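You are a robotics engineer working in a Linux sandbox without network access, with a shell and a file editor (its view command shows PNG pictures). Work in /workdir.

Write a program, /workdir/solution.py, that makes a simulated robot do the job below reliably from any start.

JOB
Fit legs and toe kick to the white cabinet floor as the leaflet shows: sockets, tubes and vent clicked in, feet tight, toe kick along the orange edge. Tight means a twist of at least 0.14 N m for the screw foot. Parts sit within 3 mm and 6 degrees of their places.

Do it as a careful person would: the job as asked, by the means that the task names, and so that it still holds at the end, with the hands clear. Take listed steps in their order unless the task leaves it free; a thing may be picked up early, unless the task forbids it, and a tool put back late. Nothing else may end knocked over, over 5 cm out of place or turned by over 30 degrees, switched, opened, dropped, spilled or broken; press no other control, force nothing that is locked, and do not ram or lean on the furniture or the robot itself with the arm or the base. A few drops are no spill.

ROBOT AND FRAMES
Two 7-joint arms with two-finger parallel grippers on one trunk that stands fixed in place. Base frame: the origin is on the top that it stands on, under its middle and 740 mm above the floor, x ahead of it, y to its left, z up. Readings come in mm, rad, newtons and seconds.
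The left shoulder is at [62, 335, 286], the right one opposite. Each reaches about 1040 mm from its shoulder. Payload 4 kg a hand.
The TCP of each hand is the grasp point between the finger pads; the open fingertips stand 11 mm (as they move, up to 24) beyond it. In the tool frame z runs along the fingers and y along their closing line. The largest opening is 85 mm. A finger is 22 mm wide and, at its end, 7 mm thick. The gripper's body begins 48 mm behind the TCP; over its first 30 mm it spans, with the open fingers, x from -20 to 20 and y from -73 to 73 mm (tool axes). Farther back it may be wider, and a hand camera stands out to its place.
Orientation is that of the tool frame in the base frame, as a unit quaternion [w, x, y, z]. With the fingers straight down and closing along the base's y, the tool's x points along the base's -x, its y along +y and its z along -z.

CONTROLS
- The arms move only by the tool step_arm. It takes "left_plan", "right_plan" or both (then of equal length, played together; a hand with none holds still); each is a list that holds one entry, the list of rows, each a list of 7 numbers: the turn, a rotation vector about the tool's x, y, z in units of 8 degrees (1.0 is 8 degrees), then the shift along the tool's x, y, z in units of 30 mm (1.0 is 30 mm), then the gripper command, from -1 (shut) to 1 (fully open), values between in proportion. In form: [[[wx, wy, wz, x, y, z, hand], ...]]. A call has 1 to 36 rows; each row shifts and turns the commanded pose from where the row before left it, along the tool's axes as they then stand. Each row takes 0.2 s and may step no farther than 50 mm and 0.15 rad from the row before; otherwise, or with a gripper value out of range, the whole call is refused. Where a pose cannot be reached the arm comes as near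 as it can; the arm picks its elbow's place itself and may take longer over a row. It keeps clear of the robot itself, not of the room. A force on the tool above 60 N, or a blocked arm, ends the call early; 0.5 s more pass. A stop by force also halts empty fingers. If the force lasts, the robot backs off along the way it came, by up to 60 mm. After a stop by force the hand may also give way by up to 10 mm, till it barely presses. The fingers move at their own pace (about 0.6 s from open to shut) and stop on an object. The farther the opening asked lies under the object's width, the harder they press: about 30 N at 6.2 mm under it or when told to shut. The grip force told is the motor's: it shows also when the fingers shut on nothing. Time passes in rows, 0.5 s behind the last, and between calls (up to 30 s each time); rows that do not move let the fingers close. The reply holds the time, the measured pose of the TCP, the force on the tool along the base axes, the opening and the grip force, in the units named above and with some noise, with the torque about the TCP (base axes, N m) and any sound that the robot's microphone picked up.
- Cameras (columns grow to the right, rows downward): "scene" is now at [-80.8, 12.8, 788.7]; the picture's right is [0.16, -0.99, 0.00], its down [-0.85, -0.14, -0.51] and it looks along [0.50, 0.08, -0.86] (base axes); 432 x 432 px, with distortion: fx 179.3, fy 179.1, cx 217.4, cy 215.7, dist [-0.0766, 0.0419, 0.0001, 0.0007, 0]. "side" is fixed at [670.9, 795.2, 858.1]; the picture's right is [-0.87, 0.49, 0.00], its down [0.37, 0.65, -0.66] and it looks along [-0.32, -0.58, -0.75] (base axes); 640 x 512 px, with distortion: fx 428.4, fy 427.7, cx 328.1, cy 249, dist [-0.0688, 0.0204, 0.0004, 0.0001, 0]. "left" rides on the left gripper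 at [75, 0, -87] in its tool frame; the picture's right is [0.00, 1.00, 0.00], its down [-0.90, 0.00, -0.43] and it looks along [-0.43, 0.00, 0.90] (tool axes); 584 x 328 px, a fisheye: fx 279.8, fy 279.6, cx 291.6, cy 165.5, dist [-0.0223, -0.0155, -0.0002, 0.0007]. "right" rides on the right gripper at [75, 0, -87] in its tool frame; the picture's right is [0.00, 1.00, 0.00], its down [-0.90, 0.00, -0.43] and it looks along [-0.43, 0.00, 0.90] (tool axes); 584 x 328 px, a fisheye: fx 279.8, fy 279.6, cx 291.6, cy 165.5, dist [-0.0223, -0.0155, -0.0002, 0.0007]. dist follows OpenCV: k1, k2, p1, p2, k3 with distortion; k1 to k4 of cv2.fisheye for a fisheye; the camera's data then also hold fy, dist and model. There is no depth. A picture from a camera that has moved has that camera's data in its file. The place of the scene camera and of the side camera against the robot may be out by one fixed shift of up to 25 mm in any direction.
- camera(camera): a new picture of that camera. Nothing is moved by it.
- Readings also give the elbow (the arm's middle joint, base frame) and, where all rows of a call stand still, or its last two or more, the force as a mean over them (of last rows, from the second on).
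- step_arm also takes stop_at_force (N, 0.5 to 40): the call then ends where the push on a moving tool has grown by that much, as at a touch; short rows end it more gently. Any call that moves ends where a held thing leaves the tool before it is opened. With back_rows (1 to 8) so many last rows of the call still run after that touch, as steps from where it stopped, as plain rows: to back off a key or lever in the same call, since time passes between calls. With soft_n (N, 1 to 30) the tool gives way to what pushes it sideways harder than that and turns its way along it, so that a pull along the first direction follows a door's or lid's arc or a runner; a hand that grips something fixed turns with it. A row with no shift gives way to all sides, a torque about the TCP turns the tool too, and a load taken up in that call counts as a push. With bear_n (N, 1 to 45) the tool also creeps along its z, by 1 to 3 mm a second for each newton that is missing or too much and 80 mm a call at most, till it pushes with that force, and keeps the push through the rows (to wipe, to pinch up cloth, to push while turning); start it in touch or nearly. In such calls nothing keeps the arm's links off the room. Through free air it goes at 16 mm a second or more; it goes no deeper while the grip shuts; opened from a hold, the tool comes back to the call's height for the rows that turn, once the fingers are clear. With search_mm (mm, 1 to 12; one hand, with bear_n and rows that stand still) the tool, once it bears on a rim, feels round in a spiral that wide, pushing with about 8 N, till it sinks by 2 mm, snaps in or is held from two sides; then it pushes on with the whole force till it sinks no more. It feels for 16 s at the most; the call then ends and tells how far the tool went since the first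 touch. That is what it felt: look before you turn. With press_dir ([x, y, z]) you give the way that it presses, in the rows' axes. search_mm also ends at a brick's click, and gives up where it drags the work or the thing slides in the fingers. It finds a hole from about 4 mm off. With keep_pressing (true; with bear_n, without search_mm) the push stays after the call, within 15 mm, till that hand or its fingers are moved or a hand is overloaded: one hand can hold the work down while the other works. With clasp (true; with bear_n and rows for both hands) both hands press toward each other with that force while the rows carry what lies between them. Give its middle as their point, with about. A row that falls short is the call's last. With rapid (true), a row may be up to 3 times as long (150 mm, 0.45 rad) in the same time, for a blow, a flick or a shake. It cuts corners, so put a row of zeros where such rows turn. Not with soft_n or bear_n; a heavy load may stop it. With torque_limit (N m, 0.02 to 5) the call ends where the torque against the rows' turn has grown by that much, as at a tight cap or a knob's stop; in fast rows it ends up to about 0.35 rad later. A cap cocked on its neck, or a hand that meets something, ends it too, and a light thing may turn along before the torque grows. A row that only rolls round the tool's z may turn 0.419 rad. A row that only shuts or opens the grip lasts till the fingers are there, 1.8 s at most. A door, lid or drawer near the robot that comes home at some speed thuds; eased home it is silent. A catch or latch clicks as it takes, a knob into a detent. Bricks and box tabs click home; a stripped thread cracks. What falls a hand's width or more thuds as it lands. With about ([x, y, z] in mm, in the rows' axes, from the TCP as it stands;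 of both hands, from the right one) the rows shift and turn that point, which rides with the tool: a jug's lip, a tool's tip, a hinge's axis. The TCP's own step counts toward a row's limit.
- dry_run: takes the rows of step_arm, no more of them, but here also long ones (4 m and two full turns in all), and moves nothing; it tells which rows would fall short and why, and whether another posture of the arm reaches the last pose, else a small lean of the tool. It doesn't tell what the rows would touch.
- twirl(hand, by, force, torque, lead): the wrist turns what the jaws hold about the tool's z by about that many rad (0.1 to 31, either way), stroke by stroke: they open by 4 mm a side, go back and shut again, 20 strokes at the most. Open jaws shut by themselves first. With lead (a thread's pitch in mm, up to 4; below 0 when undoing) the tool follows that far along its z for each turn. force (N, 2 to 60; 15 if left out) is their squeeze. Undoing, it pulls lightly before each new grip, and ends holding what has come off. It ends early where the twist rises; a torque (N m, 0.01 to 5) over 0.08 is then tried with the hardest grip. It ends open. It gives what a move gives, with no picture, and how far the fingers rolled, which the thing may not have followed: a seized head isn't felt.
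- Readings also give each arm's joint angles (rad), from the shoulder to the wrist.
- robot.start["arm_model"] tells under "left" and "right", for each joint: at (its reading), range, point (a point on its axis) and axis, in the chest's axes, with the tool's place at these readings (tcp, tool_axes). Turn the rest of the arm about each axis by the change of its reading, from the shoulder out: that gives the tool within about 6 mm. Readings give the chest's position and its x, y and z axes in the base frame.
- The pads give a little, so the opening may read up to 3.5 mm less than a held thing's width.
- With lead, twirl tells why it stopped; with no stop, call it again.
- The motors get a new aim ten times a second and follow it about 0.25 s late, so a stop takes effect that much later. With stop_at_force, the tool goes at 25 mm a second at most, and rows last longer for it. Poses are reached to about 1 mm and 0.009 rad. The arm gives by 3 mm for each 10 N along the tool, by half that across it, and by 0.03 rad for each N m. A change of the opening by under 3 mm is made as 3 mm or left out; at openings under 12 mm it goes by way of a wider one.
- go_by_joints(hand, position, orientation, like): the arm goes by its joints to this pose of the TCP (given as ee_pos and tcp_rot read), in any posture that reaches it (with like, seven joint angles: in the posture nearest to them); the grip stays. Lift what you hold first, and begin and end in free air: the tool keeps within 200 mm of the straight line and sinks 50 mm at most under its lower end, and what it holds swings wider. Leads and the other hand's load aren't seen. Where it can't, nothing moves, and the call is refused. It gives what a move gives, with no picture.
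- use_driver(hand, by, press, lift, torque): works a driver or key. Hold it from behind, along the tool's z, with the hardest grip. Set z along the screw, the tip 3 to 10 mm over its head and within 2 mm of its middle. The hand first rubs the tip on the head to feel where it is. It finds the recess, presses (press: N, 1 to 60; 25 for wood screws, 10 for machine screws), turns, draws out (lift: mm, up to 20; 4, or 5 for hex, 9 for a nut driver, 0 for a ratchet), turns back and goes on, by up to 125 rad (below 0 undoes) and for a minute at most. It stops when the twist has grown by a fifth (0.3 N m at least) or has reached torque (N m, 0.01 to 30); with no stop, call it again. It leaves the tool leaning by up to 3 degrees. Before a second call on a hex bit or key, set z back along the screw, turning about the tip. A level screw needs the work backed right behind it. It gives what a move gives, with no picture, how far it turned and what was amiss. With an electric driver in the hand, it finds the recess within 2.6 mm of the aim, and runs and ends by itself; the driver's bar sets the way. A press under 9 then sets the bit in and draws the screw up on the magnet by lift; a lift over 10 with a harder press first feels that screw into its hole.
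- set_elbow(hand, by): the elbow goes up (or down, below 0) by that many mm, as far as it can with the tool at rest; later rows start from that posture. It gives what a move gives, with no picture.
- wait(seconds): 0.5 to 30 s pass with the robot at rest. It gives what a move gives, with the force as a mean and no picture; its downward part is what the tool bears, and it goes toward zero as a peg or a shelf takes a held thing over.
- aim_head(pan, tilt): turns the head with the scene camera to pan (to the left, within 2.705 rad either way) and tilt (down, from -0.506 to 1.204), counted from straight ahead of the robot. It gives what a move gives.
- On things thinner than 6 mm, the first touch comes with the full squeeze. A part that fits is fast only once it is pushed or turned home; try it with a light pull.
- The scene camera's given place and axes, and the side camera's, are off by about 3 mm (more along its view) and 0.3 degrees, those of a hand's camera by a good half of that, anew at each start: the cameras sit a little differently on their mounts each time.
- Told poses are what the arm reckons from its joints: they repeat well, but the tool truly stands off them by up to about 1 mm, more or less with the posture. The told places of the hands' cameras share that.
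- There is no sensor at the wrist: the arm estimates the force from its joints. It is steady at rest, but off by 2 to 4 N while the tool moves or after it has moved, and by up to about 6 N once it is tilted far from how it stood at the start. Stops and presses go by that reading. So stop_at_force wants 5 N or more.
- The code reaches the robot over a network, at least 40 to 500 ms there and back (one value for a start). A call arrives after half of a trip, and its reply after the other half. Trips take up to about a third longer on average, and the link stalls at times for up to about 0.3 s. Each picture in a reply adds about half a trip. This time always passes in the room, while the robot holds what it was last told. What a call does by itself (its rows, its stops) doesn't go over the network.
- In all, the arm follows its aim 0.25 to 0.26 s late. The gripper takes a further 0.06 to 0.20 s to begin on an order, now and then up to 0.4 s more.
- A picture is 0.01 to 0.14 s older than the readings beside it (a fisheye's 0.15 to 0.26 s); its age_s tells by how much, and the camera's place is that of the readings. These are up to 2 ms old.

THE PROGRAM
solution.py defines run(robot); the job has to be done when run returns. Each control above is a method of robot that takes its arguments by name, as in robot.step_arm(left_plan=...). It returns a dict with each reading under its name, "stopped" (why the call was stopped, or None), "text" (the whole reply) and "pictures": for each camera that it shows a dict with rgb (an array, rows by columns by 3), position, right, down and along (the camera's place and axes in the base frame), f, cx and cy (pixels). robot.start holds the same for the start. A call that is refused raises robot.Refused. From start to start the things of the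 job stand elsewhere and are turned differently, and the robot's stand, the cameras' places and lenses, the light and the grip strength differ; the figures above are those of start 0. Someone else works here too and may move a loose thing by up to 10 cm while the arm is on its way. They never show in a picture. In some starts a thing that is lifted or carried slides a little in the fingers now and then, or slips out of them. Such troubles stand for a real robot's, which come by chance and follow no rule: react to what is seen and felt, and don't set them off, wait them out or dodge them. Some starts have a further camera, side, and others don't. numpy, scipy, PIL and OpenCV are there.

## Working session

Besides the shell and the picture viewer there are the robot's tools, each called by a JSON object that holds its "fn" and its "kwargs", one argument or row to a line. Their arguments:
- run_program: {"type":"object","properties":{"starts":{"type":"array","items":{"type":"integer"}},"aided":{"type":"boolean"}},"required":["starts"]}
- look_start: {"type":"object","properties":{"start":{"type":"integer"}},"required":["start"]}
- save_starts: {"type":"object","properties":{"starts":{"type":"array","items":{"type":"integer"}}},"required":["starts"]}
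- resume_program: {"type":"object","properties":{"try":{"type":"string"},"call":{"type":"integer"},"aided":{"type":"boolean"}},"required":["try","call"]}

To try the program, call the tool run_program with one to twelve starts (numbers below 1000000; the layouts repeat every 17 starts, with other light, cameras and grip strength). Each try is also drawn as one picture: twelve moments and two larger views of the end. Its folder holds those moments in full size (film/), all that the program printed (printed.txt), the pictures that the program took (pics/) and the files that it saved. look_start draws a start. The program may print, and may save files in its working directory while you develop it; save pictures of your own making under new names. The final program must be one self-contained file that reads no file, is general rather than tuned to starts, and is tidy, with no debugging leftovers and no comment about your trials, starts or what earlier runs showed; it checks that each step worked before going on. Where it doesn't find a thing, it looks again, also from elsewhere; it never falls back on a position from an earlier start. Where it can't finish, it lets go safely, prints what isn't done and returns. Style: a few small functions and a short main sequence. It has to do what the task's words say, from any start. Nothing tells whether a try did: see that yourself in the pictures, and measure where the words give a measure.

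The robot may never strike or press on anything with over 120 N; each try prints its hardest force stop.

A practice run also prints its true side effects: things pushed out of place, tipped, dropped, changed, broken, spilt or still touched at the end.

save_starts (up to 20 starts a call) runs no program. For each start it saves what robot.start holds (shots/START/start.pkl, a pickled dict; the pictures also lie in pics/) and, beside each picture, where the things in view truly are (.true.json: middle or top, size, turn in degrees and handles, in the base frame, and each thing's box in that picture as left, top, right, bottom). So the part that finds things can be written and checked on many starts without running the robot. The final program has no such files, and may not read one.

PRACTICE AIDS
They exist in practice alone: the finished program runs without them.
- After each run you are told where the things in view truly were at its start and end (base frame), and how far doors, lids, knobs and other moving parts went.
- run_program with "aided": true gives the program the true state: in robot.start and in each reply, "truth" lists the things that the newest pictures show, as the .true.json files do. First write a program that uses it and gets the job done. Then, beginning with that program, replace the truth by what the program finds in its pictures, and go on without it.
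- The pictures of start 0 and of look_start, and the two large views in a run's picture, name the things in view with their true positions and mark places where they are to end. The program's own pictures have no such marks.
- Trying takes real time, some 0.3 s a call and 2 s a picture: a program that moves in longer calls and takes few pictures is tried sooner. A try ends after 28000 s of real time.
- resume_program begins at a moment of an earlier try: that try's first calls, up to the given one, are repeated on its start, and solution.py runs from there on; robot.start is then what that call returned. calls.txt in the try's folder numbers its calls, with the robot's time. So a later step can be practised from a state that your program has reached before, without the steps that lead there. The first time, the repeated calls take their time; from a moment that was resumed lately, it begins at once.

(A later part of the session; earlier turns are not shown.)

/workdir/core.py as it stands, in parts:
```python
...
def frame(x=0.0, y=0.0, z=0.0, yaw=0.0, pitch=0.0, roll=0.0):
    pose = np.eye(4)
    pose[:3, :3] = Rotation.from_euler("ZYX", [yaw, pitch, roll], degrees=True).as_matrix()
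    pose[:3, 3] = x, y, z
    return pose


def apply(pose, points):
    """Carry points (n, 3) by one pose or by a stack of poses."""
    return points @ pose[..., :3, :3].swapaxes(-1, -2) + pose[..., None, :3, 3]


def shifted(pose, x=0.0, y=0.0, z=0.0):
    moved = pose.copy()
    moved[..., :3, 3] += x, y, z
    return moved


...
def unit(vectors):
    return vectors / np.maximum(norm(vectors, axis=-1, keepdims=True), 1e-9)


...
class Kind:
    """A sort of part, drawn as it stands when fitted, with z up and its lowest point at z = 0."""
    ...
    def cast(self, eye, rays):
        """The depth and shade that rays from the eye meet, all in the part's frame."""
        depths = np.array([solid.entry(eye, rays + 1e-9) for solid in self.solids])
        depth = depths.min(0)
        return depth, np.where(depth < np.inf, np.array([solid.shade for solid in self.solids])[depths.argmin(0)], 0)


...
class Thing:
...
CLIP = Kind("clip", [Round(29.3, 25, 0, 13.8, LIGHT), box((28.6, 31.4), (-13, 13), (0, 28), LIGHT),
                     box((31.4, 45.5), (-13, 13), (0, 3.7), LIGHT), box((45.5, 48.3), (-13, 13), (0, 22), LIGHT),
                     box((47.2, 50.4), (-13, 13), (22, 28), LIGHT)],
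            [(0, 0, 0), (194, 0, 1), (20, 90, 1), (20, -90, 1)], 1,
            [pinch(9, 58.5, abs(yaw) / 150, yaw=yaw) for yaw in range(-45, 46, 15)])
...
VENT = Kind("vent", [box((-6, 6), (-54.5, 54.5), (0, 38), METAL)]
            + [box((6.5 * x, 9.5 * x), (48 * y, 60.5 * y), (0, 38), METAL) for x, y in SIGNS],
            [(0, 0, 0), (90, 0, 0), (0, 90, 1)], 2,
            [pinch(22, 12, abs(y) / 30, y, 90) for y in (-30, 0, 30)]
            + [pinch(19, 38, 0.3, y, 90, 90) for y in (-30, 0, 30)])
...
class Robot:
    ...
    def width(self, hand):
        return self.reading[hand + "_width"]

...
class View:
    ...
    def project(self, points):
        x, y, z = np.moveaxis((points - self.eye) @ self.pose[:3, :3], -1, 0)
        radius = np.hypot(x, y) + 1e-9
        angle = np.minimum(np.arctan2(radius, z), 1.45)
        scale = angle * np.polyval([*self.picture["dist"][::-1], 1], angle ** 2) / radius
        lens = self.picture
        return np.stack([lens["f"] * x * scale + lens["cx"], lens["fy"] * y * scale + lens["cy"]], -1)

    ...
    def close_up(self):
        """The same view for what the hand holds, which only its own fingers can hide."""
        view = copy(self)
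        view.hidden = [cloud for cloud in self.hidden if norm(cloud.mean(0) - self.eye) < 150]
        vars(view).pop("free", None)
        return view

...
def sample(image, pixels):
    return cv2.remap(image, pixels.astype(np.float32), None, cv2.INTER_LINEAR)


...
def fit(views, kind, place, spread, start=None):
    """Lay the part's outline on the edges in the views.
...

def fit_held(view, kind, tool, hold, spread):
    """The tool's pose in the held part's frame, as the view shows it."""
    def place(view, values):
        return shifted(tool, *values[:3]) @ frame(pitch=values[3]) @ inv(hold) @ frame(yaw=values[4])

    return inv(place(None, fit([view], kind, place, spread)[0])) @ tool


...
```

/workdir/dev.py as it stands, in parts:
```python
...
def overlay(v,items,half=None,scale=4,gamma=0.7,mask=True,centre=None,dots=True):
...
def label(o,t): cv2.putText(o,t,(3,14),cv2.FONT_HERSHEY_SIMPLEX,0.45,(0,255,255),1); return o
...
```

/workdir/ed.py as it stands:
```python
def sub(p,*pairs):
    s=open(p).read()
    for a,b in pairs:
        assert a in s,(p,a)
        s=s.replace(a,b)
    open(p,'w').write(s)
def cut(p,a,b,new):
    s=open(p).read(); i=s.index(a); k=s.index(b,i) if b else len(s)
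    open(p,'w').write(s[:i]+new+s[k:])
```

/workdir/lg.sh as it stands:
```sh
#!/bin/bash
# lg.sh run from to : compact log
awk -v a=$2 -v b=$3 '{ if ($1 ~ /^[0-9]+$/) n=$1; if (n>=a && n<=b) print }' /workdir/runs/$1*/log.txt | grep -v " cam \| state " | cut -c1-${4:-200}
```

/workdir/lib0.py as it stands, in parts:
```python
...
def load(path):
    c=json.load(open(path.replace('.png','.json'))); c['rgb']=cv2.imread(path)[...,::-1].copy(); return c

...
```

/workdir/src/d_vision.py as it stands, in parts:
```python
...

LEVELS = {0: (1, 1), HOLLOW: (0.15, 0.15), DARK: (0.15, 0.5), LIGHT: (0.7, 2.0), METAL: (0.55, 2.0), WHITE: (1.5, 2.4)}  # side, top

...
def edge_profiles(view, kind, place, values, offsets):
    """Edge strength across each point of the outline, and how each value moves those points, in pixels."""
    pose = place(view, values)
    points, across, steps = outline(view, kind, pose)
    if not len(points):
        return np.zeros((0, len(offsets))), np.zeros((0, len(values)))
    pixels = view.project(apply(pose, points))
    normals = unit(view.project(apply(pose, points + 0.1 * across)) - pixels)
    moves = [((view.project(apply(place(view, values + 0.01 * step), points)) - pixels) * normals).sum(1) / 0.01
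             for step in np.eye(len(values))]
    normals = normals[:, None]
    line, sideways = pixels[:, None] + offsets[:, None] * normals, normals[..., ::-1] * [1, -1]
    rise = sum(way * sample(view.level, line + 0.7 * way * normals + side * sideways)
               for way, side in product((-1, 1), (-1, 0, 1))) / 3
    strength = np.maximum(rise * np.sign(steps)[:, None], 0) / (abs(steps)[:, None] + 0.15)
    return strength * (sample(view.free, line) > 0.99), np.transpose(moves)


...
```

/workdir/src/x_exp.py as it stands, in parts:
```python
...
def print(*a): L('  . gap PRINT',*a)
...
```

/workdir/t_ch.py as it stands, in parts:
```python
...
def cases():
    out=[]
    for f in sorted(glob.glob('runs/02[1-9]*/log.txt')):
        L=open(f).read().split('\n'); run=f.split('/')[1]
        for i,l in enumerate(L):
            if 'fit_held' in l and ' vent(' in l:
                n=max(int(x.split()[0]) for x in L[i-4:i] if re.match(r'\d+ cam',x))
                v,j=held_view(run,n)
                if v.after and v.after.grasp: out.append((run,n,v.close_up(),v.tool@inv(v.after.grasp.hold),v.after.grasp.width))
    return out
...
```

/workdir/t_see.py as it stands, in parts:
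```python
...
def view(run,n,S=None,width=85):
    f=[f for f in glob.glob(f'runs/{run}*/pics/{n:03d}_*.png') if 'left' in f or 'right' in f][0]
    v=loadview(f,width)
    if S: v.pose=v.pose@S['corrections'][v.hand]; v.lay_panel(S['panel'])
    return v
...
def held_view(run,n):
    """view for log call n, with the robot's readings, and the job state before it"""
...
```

View /workdir/v/a.png

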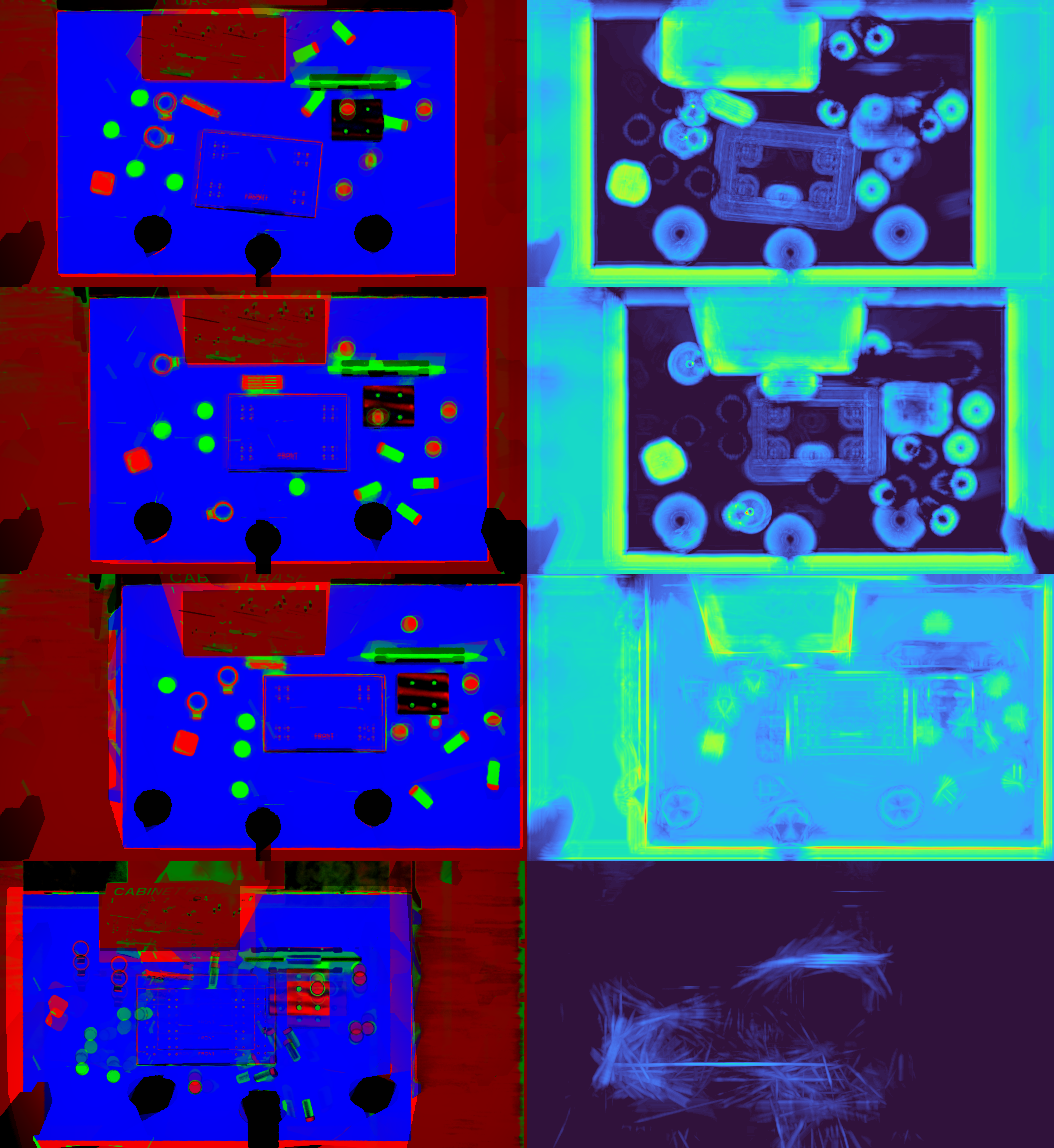

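```bash
cd /workdir && sed -i 's/if v.after and v.after.grasp: out.append((run,n,v.close_up(),v.tool@inv(v.after.grasp.hold),v.after.grasp.width))/g=v.after and v.after.grasp; del v.after\n                if g: out.append((run,n,v.close_up(),v.tool@inv(g.hold),g.width))/' t_ch.py && python3 t_ch.py
```

```text
(no output)
```

View /workdir/v/a.png

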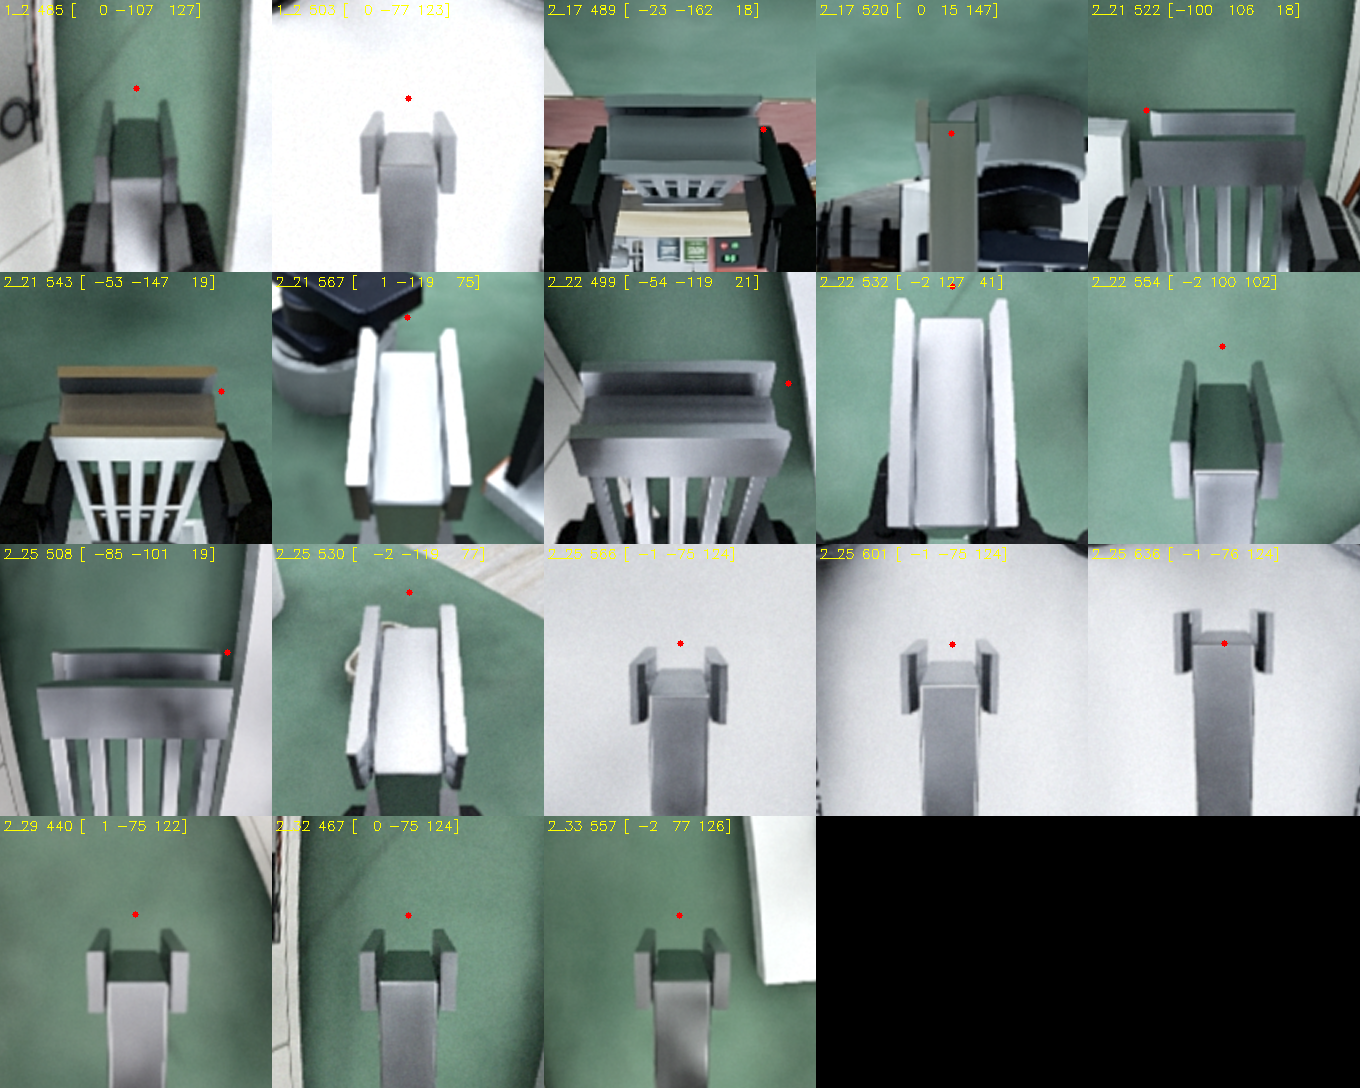

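```bash
cd /workdir && cat > t_ch.py <<'E'
from t_sv import *
def cases():
    out=[]
    for f in sorted(glob.glob('runs/02[1-9]*/log.txt')):
        L=open(f).read().split('\n'); run=f.split('/')[1]
        for i,l in enumerate(L):
            if 'fit_held' in l and ' vent(' in l:
                n0=max(int(x.split()[0]) for x in L[i-4:i] if re.match(r'\d+ cam',x))
                v,j=held_view(run,n0); g=v.after and v.after.grasp
                ns=[n0]+[int(x.split()[0]) for x in L[i:i+30] if re.match(r'\d+ cam',x)][:1]
                for n in ns if g else []:
                    v,j=held_view(run,n); del v.after
                    if j.robot.width(v.hand)>g.width-3 and j.robot.width(v.hand)<g.width+3: out.append((run,n,v.close_up(),v.tool@inv(g.hold),g.width))
    return out
if len(sys.argv)>1: pickle.dump(cases(),open('v/ch.pk','wb'))
C=pickle.load(open('v/ch.pk','rb'))
CORE=Kind('vent',[VENT.solids[0]]+[s._replace(low=s.low+[0,0,3.2],high=s.high-[0,0,3.2]) for s in VENT.solids[1:]],[])
LINES=[((8.2,60.5,0.3),(7.1,60.5,2.2),1),((6.5,60.5,0.3),(6.5,60.5,2.2),-1),((8.3,55,0),(8.3,60,0),1),((6.5,55,3.2),(6.5,60,3.2),1),((6.5,55,0),(6.5,60,0),-1)]
def ev(view,pose,dbg):
    values=fit([view],VENT,lambda _,v:pose@frame(*v),(0.7,0.7,0.7,1,1,1))[0]; pose=pose@frame(*values)
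    eye=apply(inv(pose),view.eye[None])[0]; total=0; offs=np.arange(-4,4.1,0.5)
    for (a,b,sign),side,up in product(LINES,(-1,1),(1,-1)):
        P=(np.linspace(a,b,6)-[0,0,19])*[side,np.sign(eye[1]),up]+[0,0,19]
        px=view.project(apply(pose,P))
        shown=(CORE.cast(eye,unit(P-eye))[0]>norm(P-eye,axis=1)-1)&(sample(view.free,px[None])[0]>0.99)
        if not shown.all(): continue
        way=px[-1]-px[0]; prof=np.log(sample(view.level,px[:,None]+offs[:,None]*unit(way)[::-1]*[1,-1]).mean(0)+0.15)
        g=abs(prof[2:]-prof[:-2]); peak=max((g[3:-3]-(g[:-6]+g[6:])/2)[2:-2].max(),0)
        s=peak/(peak+0.03); total+=up*sign*(s-0.35)*min(norm(way)/8,1); dbg.append((px,sign,s))
    return total
ims=[]
for run,n,v,pose,w in C:
    eye=apply(inv(pose),v.eye[None])[0]; s=np.sign(eye[1]); dbg=[]; e=ev(v,pose,dbg)
    c=v.project(apply(pose,np.array([[0,57*s,19.]])))[0]
    o=overlay(v,[(VENT,pose)],half=70,scale=1.6,centre=c,dots=False,mask=False,gamma=0.85)
    for px,sg,s in dbg:
        for p in px[[0,-1]]: cv2.circle(o,tuple(((p-c+70)*1.6*16).astype(int).tolist()),10,(0,0,255) if sg>0 else (255,0,0),-1,cv2.LINE_AA,4)
    ims.append(label(o,'%s %d %.1f'%(run[2:].replace('start',''),n,e))); print(run[2:].replace('start',''),n,int(w),'%.1f'%e,end=' | ')
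while len(ims)%6: ims.append(0*ims[0])
cv2.imwrite('v/a.png',np.vstack([np.hstack(ims[i:i+6]) for i in range(0,len(ims),6)]))
E
python3 t_ch.py 1
```

```text
1_2 485 12 -0.2 | 1_2 488 12 -0.6 | 1_2 503 12 0.6 | 1_2 506 12 0.6 | 2_17 489 38 1.1 | 2_17 502 38 -0.2 | 2_17 520 12 0.6 | 2_17 524 12 1.0 | 2_21 522 38 1.3 | 2_21 527 38 1.1 | 2_21 543 38 1.4 | 2_21 549 38 0.2 | 2_21 567 12 0.7 | 2_21 573 12 2.1 | 2_22 499 38 1.6 | 2_22 505 38 2.8 | 2_22 532 12 2.0 | 2_22 538 12 1.2 | 2_22 554 12 1.5 | 2_22 558 12 1.3 | 2_25 508 38 0.0 | 2_25 512 38 -1.5 | 2_25 530 12 -1.9 | 2_25 535 12 0.9 | 2_25 566 12 -0.8 | 2_25 570 12 -1.4 | 2_25 601 12 -0.9 | 2_25 604 12 -0.2 | 2_25 636 12 0.2 | 2_25 639 12 -0.0 | 2_29 440 12 0.3 | 2_29 444 12 0.4 | 2_32 467 12 0.2 | 2_32 470 12 0.4 | 2_33 557 12 0.4 | 2_33 561 12 0.6 | 
```

View /workdir/v/a.png

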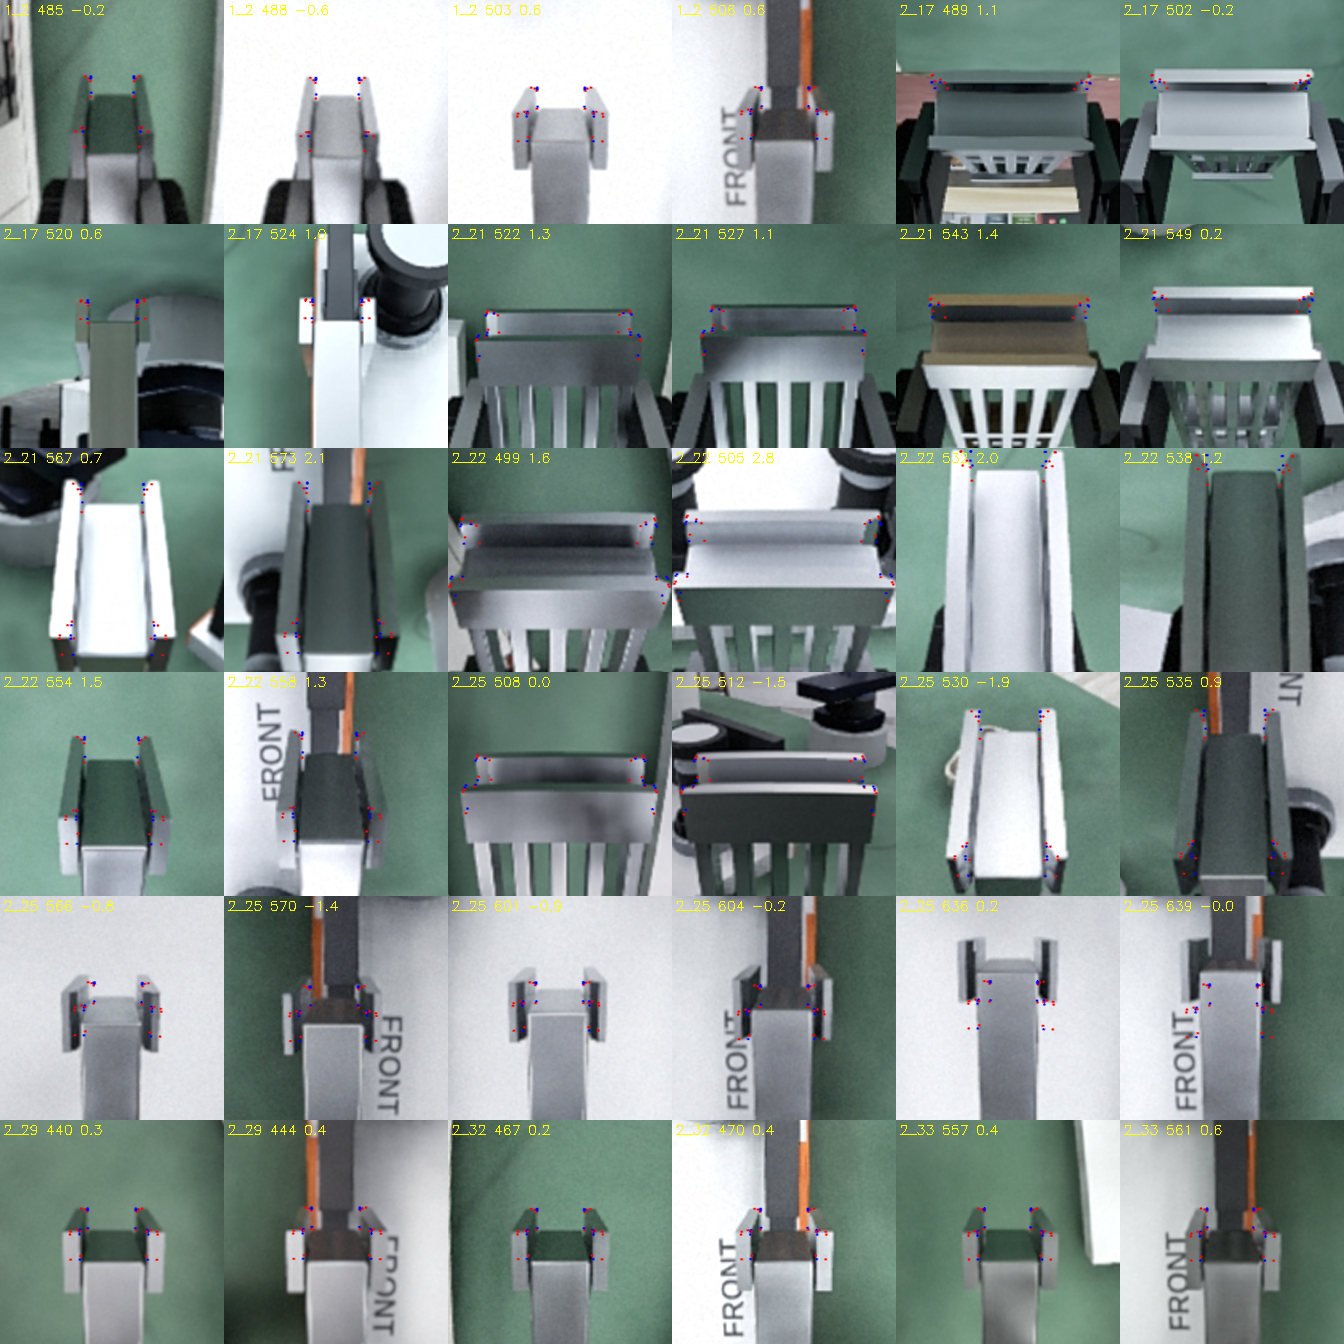

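```bash
cd /workdir && python3 - <<'E'
from ed import *
sub('src/d_vision.py',("METAL: (0.55, 2.0)","METAL: (0.25, 0.55)"),
("""    strength = np.maximum(rise * np.sign(steps)[:, None], 0) / (abs(steps)[:, None] + 0.15)
""","""    shiny = kind is VENT        # it may mirror anything
    strength = abs(rise) / 1.2 if shiny else np.maximum(rise * np.sign(steps)[:, None], 0) / (abs(steps)[:, None] + 0.15)
"""))
E
sed -i 's/values=fit(\[view\],VENT,lambda _,v:pose@frame(\*v),(0.7,0.7,0.7,1,1,1))\[0\]; pose=pose@frame(\*values)/values,sh,_=fit([view],VENT,lambda _,v:pose@frame(0,0,19)@frame(*v)@frame(0,0,-19),(0.5,4,1,0.7,0.7,0.7)); pose=pose@frame(0,0,19)@frame(*values)@frame(0,0,-19); print(values.round(1),"%.2f"%sh,end=" ")/; s/end=. | .)/)/' t_ch.py; sed -i "s/'%.1f'%e,)/'%.1f'%e)/" t_ch.py; python3 t_ch.py | tr -s ' '; export OMP_NUM_THREADS=1; python3 t_find.py v 020 021 022 | sed 's/vent //' | paste - -
```

```text
[ 0.3 0.1 -0. -0.2 -0.4 0.4] 0.72 1_2 485 12 -0.2
[-0.3 0.6 -0.3 0. -0.1 0.3] 0.87 1_2 488 12 -0.5
[ 0.1 0.1 -1.1 -0.1 -0. 0.7] 0.86 1_2 503 12 0.5
[ 0.1 -0. -0.8 -0. 0.2 0.3] 0.79 1_2 506 12 0.5
[-0.1 -0.5 0.3 -0.2 0.2 -0.5] 0.76 2_17 489 38 -0.5
[ 0.2 -0.3 -0.1 -0.3 -0. 0.1] 0.79 2_17 502 38 1.5
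[ 0.2 0.8 0.1 0.2 0.3 -0.1] 0.60 2_17 520 12 0.5
[0.3 0.7 0.2 0.2 0.3 0.3] 0.74 2_17 524 12 1.1
[ 0.1 -0.1 -0.1 -0.1 -0.2 -0.4] 0.82 2_21 522 38 1.3
[ 0.2 1.2 0.1 -0. -0.4 -0.3] 0.73 2_21 527 38 0.7
[0.6 1.5 0.1 0.2 0.2 0.2] 0.75 2_21 543 38 1.1
[ 1. -1.6 -0. -0.2 0.3 0.2] 0.82 2_21 549 38 0.6
[ 0.1 -0.5 0.1 -0.1 -0.1 -0.1] 0.76 2_21 567 12 1.0
[-0. -0.5 0.3 -0.2 0.2 0.2] 0.62 2_21 573 12 2.0
[ 0.4 0.9 0. 0.1 0. -0.2] 0.74 2_22 499 38 1.3
[ 1.4 1.1 0.1 0.1 -0.2 -0.1] 0.82 2_22 505 38 2.7
[ 0.1 -0.1 0.3 0.1 0.1 0.5] 0.75 2_22 532 12 -0.9
[ 0.5 -0.3 1. -1.4 -0.2 -0.4] 0.73 2_22 538 12 1.7
[-0.1 -0.3 -0.4 -0.1 -0. -0.1] 0.84 2_22 554 12 1.5
[-1.4 0.9 -0.6 -0. -0.1 -0.1] 0.68 2_22 558 12 1.3
[ 0.3 0.2 0.1 0.2 0.3 -0.1] 0.81 2_25 508 38 -0.5
[ 1. 0.6 1. -0.2 0.3 -0.1] 0.84 2_25 512 38 -1.4
[-0.1 0.2 -0.2 0.1 0.1 -0.1] 0.80 2_25 530 12 -1.6
[-0.6 0.5 -0.1 0.3 -0.1 -0. ] 0.63 2_25 535 12 -1.5
[-0.1 -2.8 -0.6 0.3 0.1 0.2] 0.79 2_25 566 12 -1.3
[ 0.3 -2.4 -0.5 0.2 0.1 0.1] 0.69 2_25 570 12 -1.4
[ 0. 2.7 -0.4 0.3 0.5 0. ] 0.54 2_25 601 12 -1.4
[ 0. -5.6 -0.2 0.3 0.1 -0. ] 0.84 2_25 604 12 -1.2
[-0.6 -1.3 -1. -0.2 1.4 0. ] 0.50 2_25 636 12 -0.1
[-0.5 2. -1.2 0.1 1.4 -0.1] 0.44 2_25 639 12 0.3
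[ 0. 0.1 -0.2 -0.1 -0. 0.2] 0.82 2_29 440 12 0.3
[ 0.1 -0.2 -0.2 -0. 0.3 0.1] 0.69 2_29 444 12 0.4
[ 0. 0. -0.3 -0. -0. -0.1] 0.85 2_32 467 12 0.2
[ 0.1 0.1 -0.5 0.1 -0. 0. ] 0.80 2_32 470 12 0.5
[-0.1 -0.1 -0.5 -0.1 0.1 0. ] 0.76 2_33 557 12 0.3
[-0.3 -0.2 -0.4 0. 0.3 0.1] 0.73 2_33 561 12 0.7
0_1 | 0.66+0.73#0 x0.38+0.31(79,-196,0) 6s	0_3 | MISS x0.33+0.52(486,-9,1) 6s
0_7 | 0.43+0.67#0 x0.40+0.13(325,-344,0) 5s	0_9 | 0.55+0.69#0 x0.41+0.22(388,348,1) 6s
1_13 | 0.66+0.78#0 x0.48+0.30(350,-72,0) 5s	1_2 | 0.61+0.68#0 x0.39+0.17(319,-496,0) 5s
1_4 | 0.80+0.74#0 x0.31+0.32(-10,-443,1) 5s	1_5 | 0.61+0.81#0 x0.42+0.29(365,-375,0) 5s
1_6 | 0.79+0.65#0 x0.34+0.22(63,-404,0) 5s	1_7 | 0.49+0.59#0 x0.40+0.18(325,-345,0) 5s
2_17 | 0.81+0.99#0 x0.38+0.42(400,-121,0) 5s	2_21 | 0.70+0.78#0 x0.27+0.35(-10,-444,1) 5s
2_22 | 0.66+0.78#0 x0.37+0.23(374,-378,0) 5s	2_23 | 0.77+0.74#0 x0.37+0.30(152,-77,0) 5s
2_25 | 0.63+0.67#0 x0.40+0.21(270,-360,0) 5s	2_27 | 0.75+0.76#0 x0.36+0.22(602,-198,0) 5s
2_28 | 0.65+0.83#0 x0.36+0.21(375,313,1) 5s	2_29 | 0.53+0.61#0 x0.36+0.24(466,-160,0) 6s
2_30 | 0.48+0.56#0 x0.39+0.26(-22,-129,0) 5s	2_31 | 0.54+0.93#0 x0.38+0.27(185,-42,0) 5s
2_32 | 0.51+0.52#0 x0.42+0.28(262,-279,0) 6s	2_33 | 0.62+0.57#0 x0.40+0.26(100,-604,0) 6s
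```

```bash
cd /workdir && ./lg.sh 022_start33 212 262 150 | grep -v " go_b " | head -60; grep -h "after clip" runs/022*/log.txt | awk '{print $5,$(NF-1)}' | sed 's/yaw//;s/y//' | awk '{d=($2-$1+90+720+180)%360-180; printf "%.0f ",d}'
```

```text
212 491 step l (243.0,-82.1,35.5) F(-1,2,-0) w69.2  
213 493 step l (243.1,-82.1,106.3) F(1,4,-0) w69.2  
  . gap after clip(231.9,-81.0,32.0) yaw176.3 up1.00 T(-1.1,0.0,-0.0) y-94.0 t0
  . choose 0.0 left clip(433.5,113.7,14.0) yaw9.8 up1.00 T(-1.5,-0.3,0.0) y100.0 t0 fit=True w58 toolz(0.00,0.00,-1.00) hold(0,0,19) 
216 496 step l (243.2,-82.2,106.0) F(1,4,-0) w69.2  
  . fit_resting 0.89 d(1.0,-0.5,0.0) clip(434.4,113.3,14.0) yaw10.0 up1.00 T(-0.6,-0.7,0.0) y100.0 t0 
220 505 step l (424.5,111.5,18.6) F(2,1,1) w69.2 stop=12 
221 507 step l (424.8,111.5,19.4) F(0,1,3) w57.3  
222 510 step l (425.0,111.5,87.9) F(-2,1,-0) w56.8  
  . fit_held d(-0.9,0.0,-0.1)(0.0,-0.0,0.3) clip(433.9,112.9,82.8) yaw10.0 up1.00 T(-3.1,-1.1,13.8) y101.0 t14 
  . destination clip(215.7,-330.4,32.0) yaw176.3 up1.00 final=True q(1.3,1.1,-0.0,0.7,0.0,1.4,1.9) 
  . fit_resting 0.84 d(-0.5,-0.2,0.0) cabinet floor(292.7,-210.4,9.0) yaw-3.8 up1.00 T(0.7,-0.4,0.0) y-94.0 t0 
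  . fit_resting 0.84 d(-0.5,-0.2,0.0) cabinet floor(292.7,-210.4,9.0) yaw-3.8 up1.00 T(0.7,-0.4,0.0) y-94.0 t0 
  . hover clip(215.8,-330.8,102.2) yaw176.3 up1.00 T(1.8,0.2,13.2) y-93.0 t14
229 528 step l (225.9,-331.6,52.0) F(2,3,5) w56.8 stop=9 
230 530 step l (224.5,-331.0,47.3) F(0,-1,0) w56.8 stop=9 stopp:row 7 (left): F
231 533 step l (224.5,-331.1,47.3) F(0,3,12) w56.8 bear=12 
232 550 step l (224.6,-330.0,46.0) F(-3,-4,8) w56.8 bear=12 sear=3 left :row 8 (row 8: the arm would meet the robot's body; short by 0.0 mm and 0.0 ra
  !! TROUBLE the clip does not go all the way down
  . gap slip_on (0.8,0.8,8.7) clicks 0
  . gap PRINT Trying again: the clip does not go all the way down.
233 554 step l (229.3,-326.3,128.0) F(0,1,-1) w56.8  
  . destination clip(292.7,-210.4,32.0) yaw180.0 up1.00 final=False q(1.1,0.8,-0.0,1.2,0.0,1.1,2.0) 
237 563 step l (302.0,-210.5,52.4) F(-0,0,0) w56.8 stop=8 
238 566 step l (301.8,-211.5,46.2) F(-0,2,0) w56.8 stop=6 stopp:row 7 (left): F
239 567 step l (302.0,-210.4,46.0) F(0,-0,-1) w69.2  
240 569 step l (301.3,-210.4,116.8) F(0,2,0) w69.2  
  . gap after clip(231.6,-81.0,32.0) yaw176.2 up1.00 T(-1.4,-2.0,-0.0) y-94.0 t0
  . choose 0.0 left clip(292.7,-210.4,32.0) yaw180.0 up1.00 T(0.7,0.6,0.0) y-90.0 t0 fit=True w58 toolz(-0.00,-0.00,-1.00) hold(0,0,19) 
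243 572 step l (301.4,-209.9,116.4) F(0,2,0) w69.2  
  . fit_resting 0.41 d(-1.1,-0.4,0.0) clip(291.6,-210.8,32.0) yaw-179.8 up1.00 T(-0.4,0.2,0.0) y-90.0 t0 
247 579 step l (301.5,-210.9,36.3) F(-1,-0,-1) w69.2 stop=12 
248 581 step l (301.8,-210.9,37.5) F(0,1,3) w57.3  
249 584 step l (301.8,-209.9,106.3) F(0,-0,-1) w56.8  
  . fit_held d(1.4,-0.5,0.1)(0.0,0.0,3.1) clip(290.2,-209.7,100.2) yaw176.6 up1.00 T(-0.8,0.3,13.2) y-90.0 t15 
  . destination clip(215.0,-330.5,32.0) yaw176.2 up1.00 final=True q(1.3,1.1,-0.0,0.7,0.0,1.4,1.8) 
  . fit_resting 0.80 d(-1.2,2.7,-0.0) cabinet floor(291.5,-207.6,9.0) yaw-4.0 up1.00 T(-0.5,-0.6,0.0) y-94.0 t0 
  . fit_resting 0.80 d(-1.2,2.8,-0.0) cabinet floor(291.5,-207.6,9.0) yaw-4.0 up1.00 T(-0.5,-0.6,0.0) y-94.0 t0 
  . hover clip(215.2,-330.7,101.8) yaw176.3 up1.00 T(-0.8,0.3,12.8) y-90.0 t15
255 595 step l (224.9,-328.3,64.1) F(-0,1,2) w56.8 stop=9 stopp:row 11 (left): F
256 597 step l (226.8,-329.1,60.1) F(1,4,9) w56.8 bear=12 
257 601 step l (228.4,-329.4,54.6) F(1,2,2) w56.8 bear=12 sear=3 stopp:row 8 (left): it sank and bears again, or is held from two sides the l:[1.7, -0
  !! TROUBLE the clip does not go all the way down
  . gap slip_on (3.3,-1.5,17.0) clicks 0
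  . gap PRINT Trying again: the clip does not go all the way down.
258 605 step l (229.0,-329.6,109.4) F(-0,1,-2) w56.8  
  . destination clip(291.5,-207.6,32.0) yaw180.0 up1.00 final=False q(1.1,0.8,-0.0,1.2,0.0,1.1,1.9) 
262 614 step l (303.8,-206.5,52.2) F(1,2,1) w56.8 stop=8 
-180 -180 180 180 -180 -180 -180 -180 -180 180 180 -180 -180 -178 180 180 -179 180 -171 -179 180 180 180 180 180 180 -180 179 
```

```bash
cd /workdir && grep -h "fit_held.* clip" runs/02[12]*/log.txt | sed 's/.*up1.00//' | tr '\n' ';'; grep -h "choose.* clip" runs/022_start33/log.txt | cut -c60-170; cat > t1.py <<'E'
from t_sv import *
ims=[]
for n in (224,251,201):
    cams=pickle.load(open('runs/022_start33/cams.pk','rb')); n=min(cams,key=lambda k:abs(k-n))
    v,j=held_view('022_start33',n); g=v.after.grasp
    ims.append(label(overlay(v.close_up(),[(CLIP,v.tool@inv(g.hold))],half=100,scale=2.2),str(n)))
cv2.imwrite('v/a.png',np.hstack(ims))
E
python3 t1.py
```

```text
 T(0.3,1.0,-0.4) y-98.0 t0 ; T(0.1,0.4,-0.2) y-87.0 t0 ; T(-0.2,1.3,-0.3) y0.0 t0 ; T(1.5,-0.1,-0.3) y-86.0 t0 ; T(-1.3,-1.1,-0.3) y88.0 t0 ; T(-0.0,-0.0,0.2) y-163.0 t0 ; T(0.8,0.9,0.0) y-80.0 t0 ; T(-1.7,1.2,0.3) y60.0 t0 ; T(0.2,-0.8,-0.2) y177.0 t0 ; T(0.4,-0.1,0.1) y-90.0 t0 ; T(1.2,-0.1,0.5) y69.0 t0 ; T(1.2,-0.4,0.1) y-59.0 t0 ; T(-0.7,0.0,-0.4) y111.0 t0 ; T(-0.2,0.8,-0.1) y-13.0 t0 ; T(-1.6,-0.2,-0.3) y87.0 t0 ; T(-0.8,-0.5,-0.4) y-163.0 t0 ; T(0.4,-0.4,0.3) y-78.0 t0 ; T(0.4,-0.4,-0.3) y51.0 t0 ; T(0.1,-0.2,0.3) y178.0 t0 ; T(1.7,-1.2,-0.0) y-90.0 t0 ; T(-0.8,-0.1,0.1) y-170.0 t0 ; T(-2.0,-0.6,-0.2) y8.0 t0 ; T(0.3,0.5,0.3) y20.0 t0 ; T(0.8,-0.2,0.7) y-123.0 t0 ; T(-1.1,-1.4,-0.3) y140.0 t0 ; T(0.5,1.1,0.7) y-36.0 t0 ; T(-0.6,0.9,0.3) y-93.0 t0 ; T(-0.4,0.6,0.3) y-6.0 t0 ; T(-0.6,0.7,-0.4) y-88.0 t0 ; T(1.4,1.1,0.0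) y-97.0 t0 ; T(0.6,0.9,0.1) y-88.0 t0 ; T(-1.0,-0.9,-0.2) y44.0 t0 ; T(-0.5,-0.8,0.5) y2.0 t0 ; T(0.9,-0.4,0.0) y-78.0 t0 ; T(0.0,0.0,0.0) y-77.0 t0 ; T(0.2,-1.4,-0.5) y7.0 t0 ; T(-3.1,-1.1,13.8) y101.0 t14 ; T(-0.8,0.3,13.2) y-90.0 t15 ; T(0.1,-0.1,0.3) y-86.0 t0 ;T(-2.8,-1.8,0.0) y7.0 t0 fit=True w58 toolz(0.00,-0.00,-1.00) hold(0,-0,19) 
-1.5,-0.3,0.0) y100.0 t0 fit=True w58 toolz(0.00,0.00,-1.00) hold(0,0,19) 
 T(0.7,0.6,0.0) y-90.0 t0 fit=True w58 toolz(-0.00,-0.00,-1.00) hold(0,0,19) 
 T(-2.5,1.4,-0.0) y-87.0 t0 fit=True w58 toolz(-0.00,0.00,-1.00) hold(0,0,19) 
```

View /workdir/v/a.png

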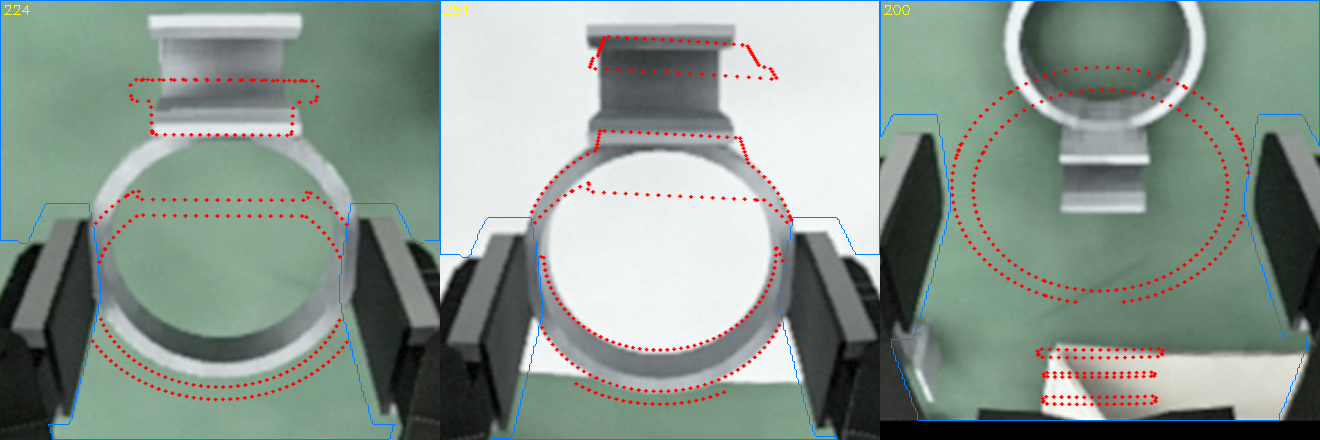

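```bash
cd /workdir && cat > t_held.py <<'E'
from t_sv import *
import multiprocessing as mp
def one(run):
    cv2.setNumThreads(1); L=open(f'runs/{run}/log.txt').read().split('\n'); out=[]
    for i,l in enumerate(L):
        if 'fit_held' in l and 'fit_held' not in L[i-1] and 'step' in L[i-2] and ' T(' in l:
            n=int(L[i-1].split()[0]); v,j=held_view(run,n); g=v.after and v.after.grasp
            if not g: continue
            v=v.close_up(); k=g.thing.kind
            m=re.search(r'\)\s(?:toe )?\w+\(([^)]*)\).* T\(([^)]*)\) y\S+ t(\d+)',l); tr=np.array(eval(m[1]))-eval(m[2])
            res=[]
            for sp in ((0.5,0.5,0.2,0.2,2 if k is CLIP else .01),(2,2,5,6,2 if k is CLIP else .01)):
                pl=lambda _,x: shifted(v.tool,*x[:3])@frame(z=18)@frame(pitch=x[3])@frame(z=-18)@inv(g.hold)@frame(yaw=x[4])
                x,sh,_=fit([v],k,pl,sp); res.append((sh,x,Thing(k,pl(0,x)).middle-tr))
            out.append((run,n,k.name,res,int(m[3])))
    return out
if __name__=='__main__':
    with mp.Pool(2) as P: R=sum(P.map(one,[f.split('/')[1] for f in sorted(glob.glob('runs/022*/cams.pk'))]),[])
    for k in set(r[2] for r in R):
        A=[r for r in R if r[2]==k]; d=np.array([r[3][1][0]-r[3][0][0] for r in A]); print(k,len(A),'share',np.percentile([r[3][0][0] for r in A],[0,10,50]),'gain',np.percentile(d,[50,90,100]))
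    for run,n,k,res,t in R:
        if res[1][0]>res[0][0]+0.1 or norm(res[0][2])>3: print(run[4:],n,k,'%.2f %.2f'%(res[0][0],res[1][0]),res[1][1].round(1),res[0][2].round(1),res[1][2].round(1),t)
E
OMP_NUM_THREADS=1 python3 t_held.py | tr -s ' '
```

```text
tube 62 share [0.32 0.53 0.65] gain [0.03 0.16 0.35]
foot 57 share [0.65 0.71 0.88] gain [0. 0.03 0.28]
toe kick 9 share [0.43 0.6 0.83] gain [0.15 0.26 0.53]
socket 55 share [0.31 0.45 0.55] gain [0. 0.09 0.15]
clip 27 share [0.09 0.3 0.47] gain [0.03 0.14 0.5 ]
start17 245 tube 0.62 0.81 [ 0.2 0.3 0.5 3.4 -0. ] [-0.3 -0.1 0.1] [-0.4 0.1 1.1] 90
start17 286 tube 0.71 0.90 [ 1.2 -0.9 1.8 -3. 0. ] [ 0.4 -0.7 0.6] [ 1.9 -1.5 1.9] 90
start17 444 toe kick 0.79 0.95 [-0.2 1. -1.2 -0.4 -0. ] [-0.9 -0.6 1.2] [-1. 0.2 0.2] 0
start21 281 tube 0.81 0.97 [ 0.2 -0. -1.7 -0.7 0. ] [-0.9 -0.5 -0.4] [-0.7 -0.5 -2.2] 90
start22 465 toe kick 0.83 0.98 [ 0.2 -1. -1.1 -0.5 -0. ] [0.4 0.5 1.6] [ 0.5 -0.3 0.7] 0
start23 150 clip 0.33 0.49 [ 0.2 1.2 1.3 -0.1 0.1] [0.2 0.2 0.4] [0.3 1.1 1.6] 0
start23 281 tube 0.72 0.83 [ 1.1 0.3 0.6 0.9 -0. ] [ 1.3 -0. 0.5] [2.2 0.2 1.1] 90
start23 351 tube 0.59 0.94 [ 0.9 6.6 -2.3 7.8 -0. ] [-0.4 -5.2 0.2] [ 0.3 2. -1.5] 90
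start25 252 tube 0.48 0.65 [ 0.4 5.6 0.8 -5.4 0. ] [ 0.2 -1.3 -0.1] [0.6 4.2 1.2] 90
start25 275 tube 0.52 0.70 [ 0.2 0.1 -1.3 0.5 -0. ] [-0.6 -0.8 -0.1] [-0.4 -0.7 -1.3] 90
start25 463 toe kick 0.64 0.80 [ 0.2 1.1 -1.3 -0.5 0. ] [ 0.5 -0.3 0.8] [ 0.7 0.6 -0.3] 0
start27 175 socket 0.35 0.46 [ 0.6 -2.5 -3.2 1.2 -0. ] [ 0.3 -0.1 -0.5] [ 0.8 -2.2 -3.7] 0
start27 294 clip 0.29 0.59 [ 1.8 2.2 1.2 -4.4 2.3] [-1.1 -1.5 -0.3] [ 1.1 1.8 -0. ] 0
start27 493 foot 0.87 1.00 [ 0.1 0.1 -0.7 -1.7 -0. ] [ 0.4 -0.9 -0.4] [ 0.5 -0.7 -0.5] 64
start27 515 foot 0.65 0.94 [ 0. -0.1 -0.9 2.6 -0. ] [-0.7 -0.1 0.5] [-0.5 -0.2 0.4] 64
start28 215 tube 0.54 0.66 [-5.3 2.9 -1.9 -1.8 0. ] [0. 0.1 0.4] [-5.3 3.2 -1.2] 90
start28 428 toe kick 0.43 0.97 [-0.8 2. 9.9 -3.4 0. ] [ 0.1 -2.5 -12.8] [-0.7 -1. -2.9] 5
start29 233 tube 0.62 0.79 [ 0.3 0.1 -0.1 0.7 0. ] [ 1.1 1.3 -0.2] [ 1.2 1.3 -0.2] 90
start30 108 socket 0.46 0.59 [-1.4 -2.2 -3.3 1.4 0. ] [ 0.5 0.6 -0.3] [-0.7 -1.3 -3.6] 0
start30 289 tube 0.32 0.53 [ 1.6 -1.7 -0. 3.7 -0. ] [-0.1 1.5 -0.1] [ 1.8 -0.6 -2.3] 90
start30 310 tube 0.65 0.79 [-1.1 0.1 1.2 2. -0. ] [1.5 0.6 0.6] [0.5 0.7 1.9] 90
start31 396 toe kick 0.73 0.92 [ 0.4 1.4 -1.8 -0.5 0. ] [ 0.1 -2. 1.3] [ 0.4 -0.7 -0.3] 0
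start32 267 tube 0.61 0.73 [ 0.3 -0.8 5.9 -7. -0. ] [-0.7 0.3 -0.1] [-0.7 -0.6 3.5] 90
start32 289 tube 0.68 0.81 [ 0.4 0.1 0.7 3. -0. ] [-0.3 1.1 -0.2] [-0.1 1.3 0.9] 90
start33 151 socket 0.54 0.69 [ 0.1 -0.3 -0. -2.7 -0. ] [ 0.3 -1. 0.3] [-0.1 -1.2 0.2] 2
start33 224 clip 0.09 0.59 [ 0.2 -0.7 -10. -12.4 0.5] [-3.2 -1.1 13.8] [-0.5 -1.2 1.5] 14
start33 251 clip 0.30 0.39 [-0.1 -0. -0.8 -4.7 3.2] [-1.3 -0.4 13.3] [-1.9 -0.4 11.4] 15
start33 276 clip 0.29 0.41 [-1.2 -0.2 0.6 -4.3 0.6] [ 0. -0.1 0.5] [-2. -0.1 0.3] 0
start33 518 toe kick 0.85 0.91 [ 0. 0.6 -1.8 -0.8 -0. ] [ 0.6 -2.4 2.5] [ 0.6 -1.9 0.8] 0
```

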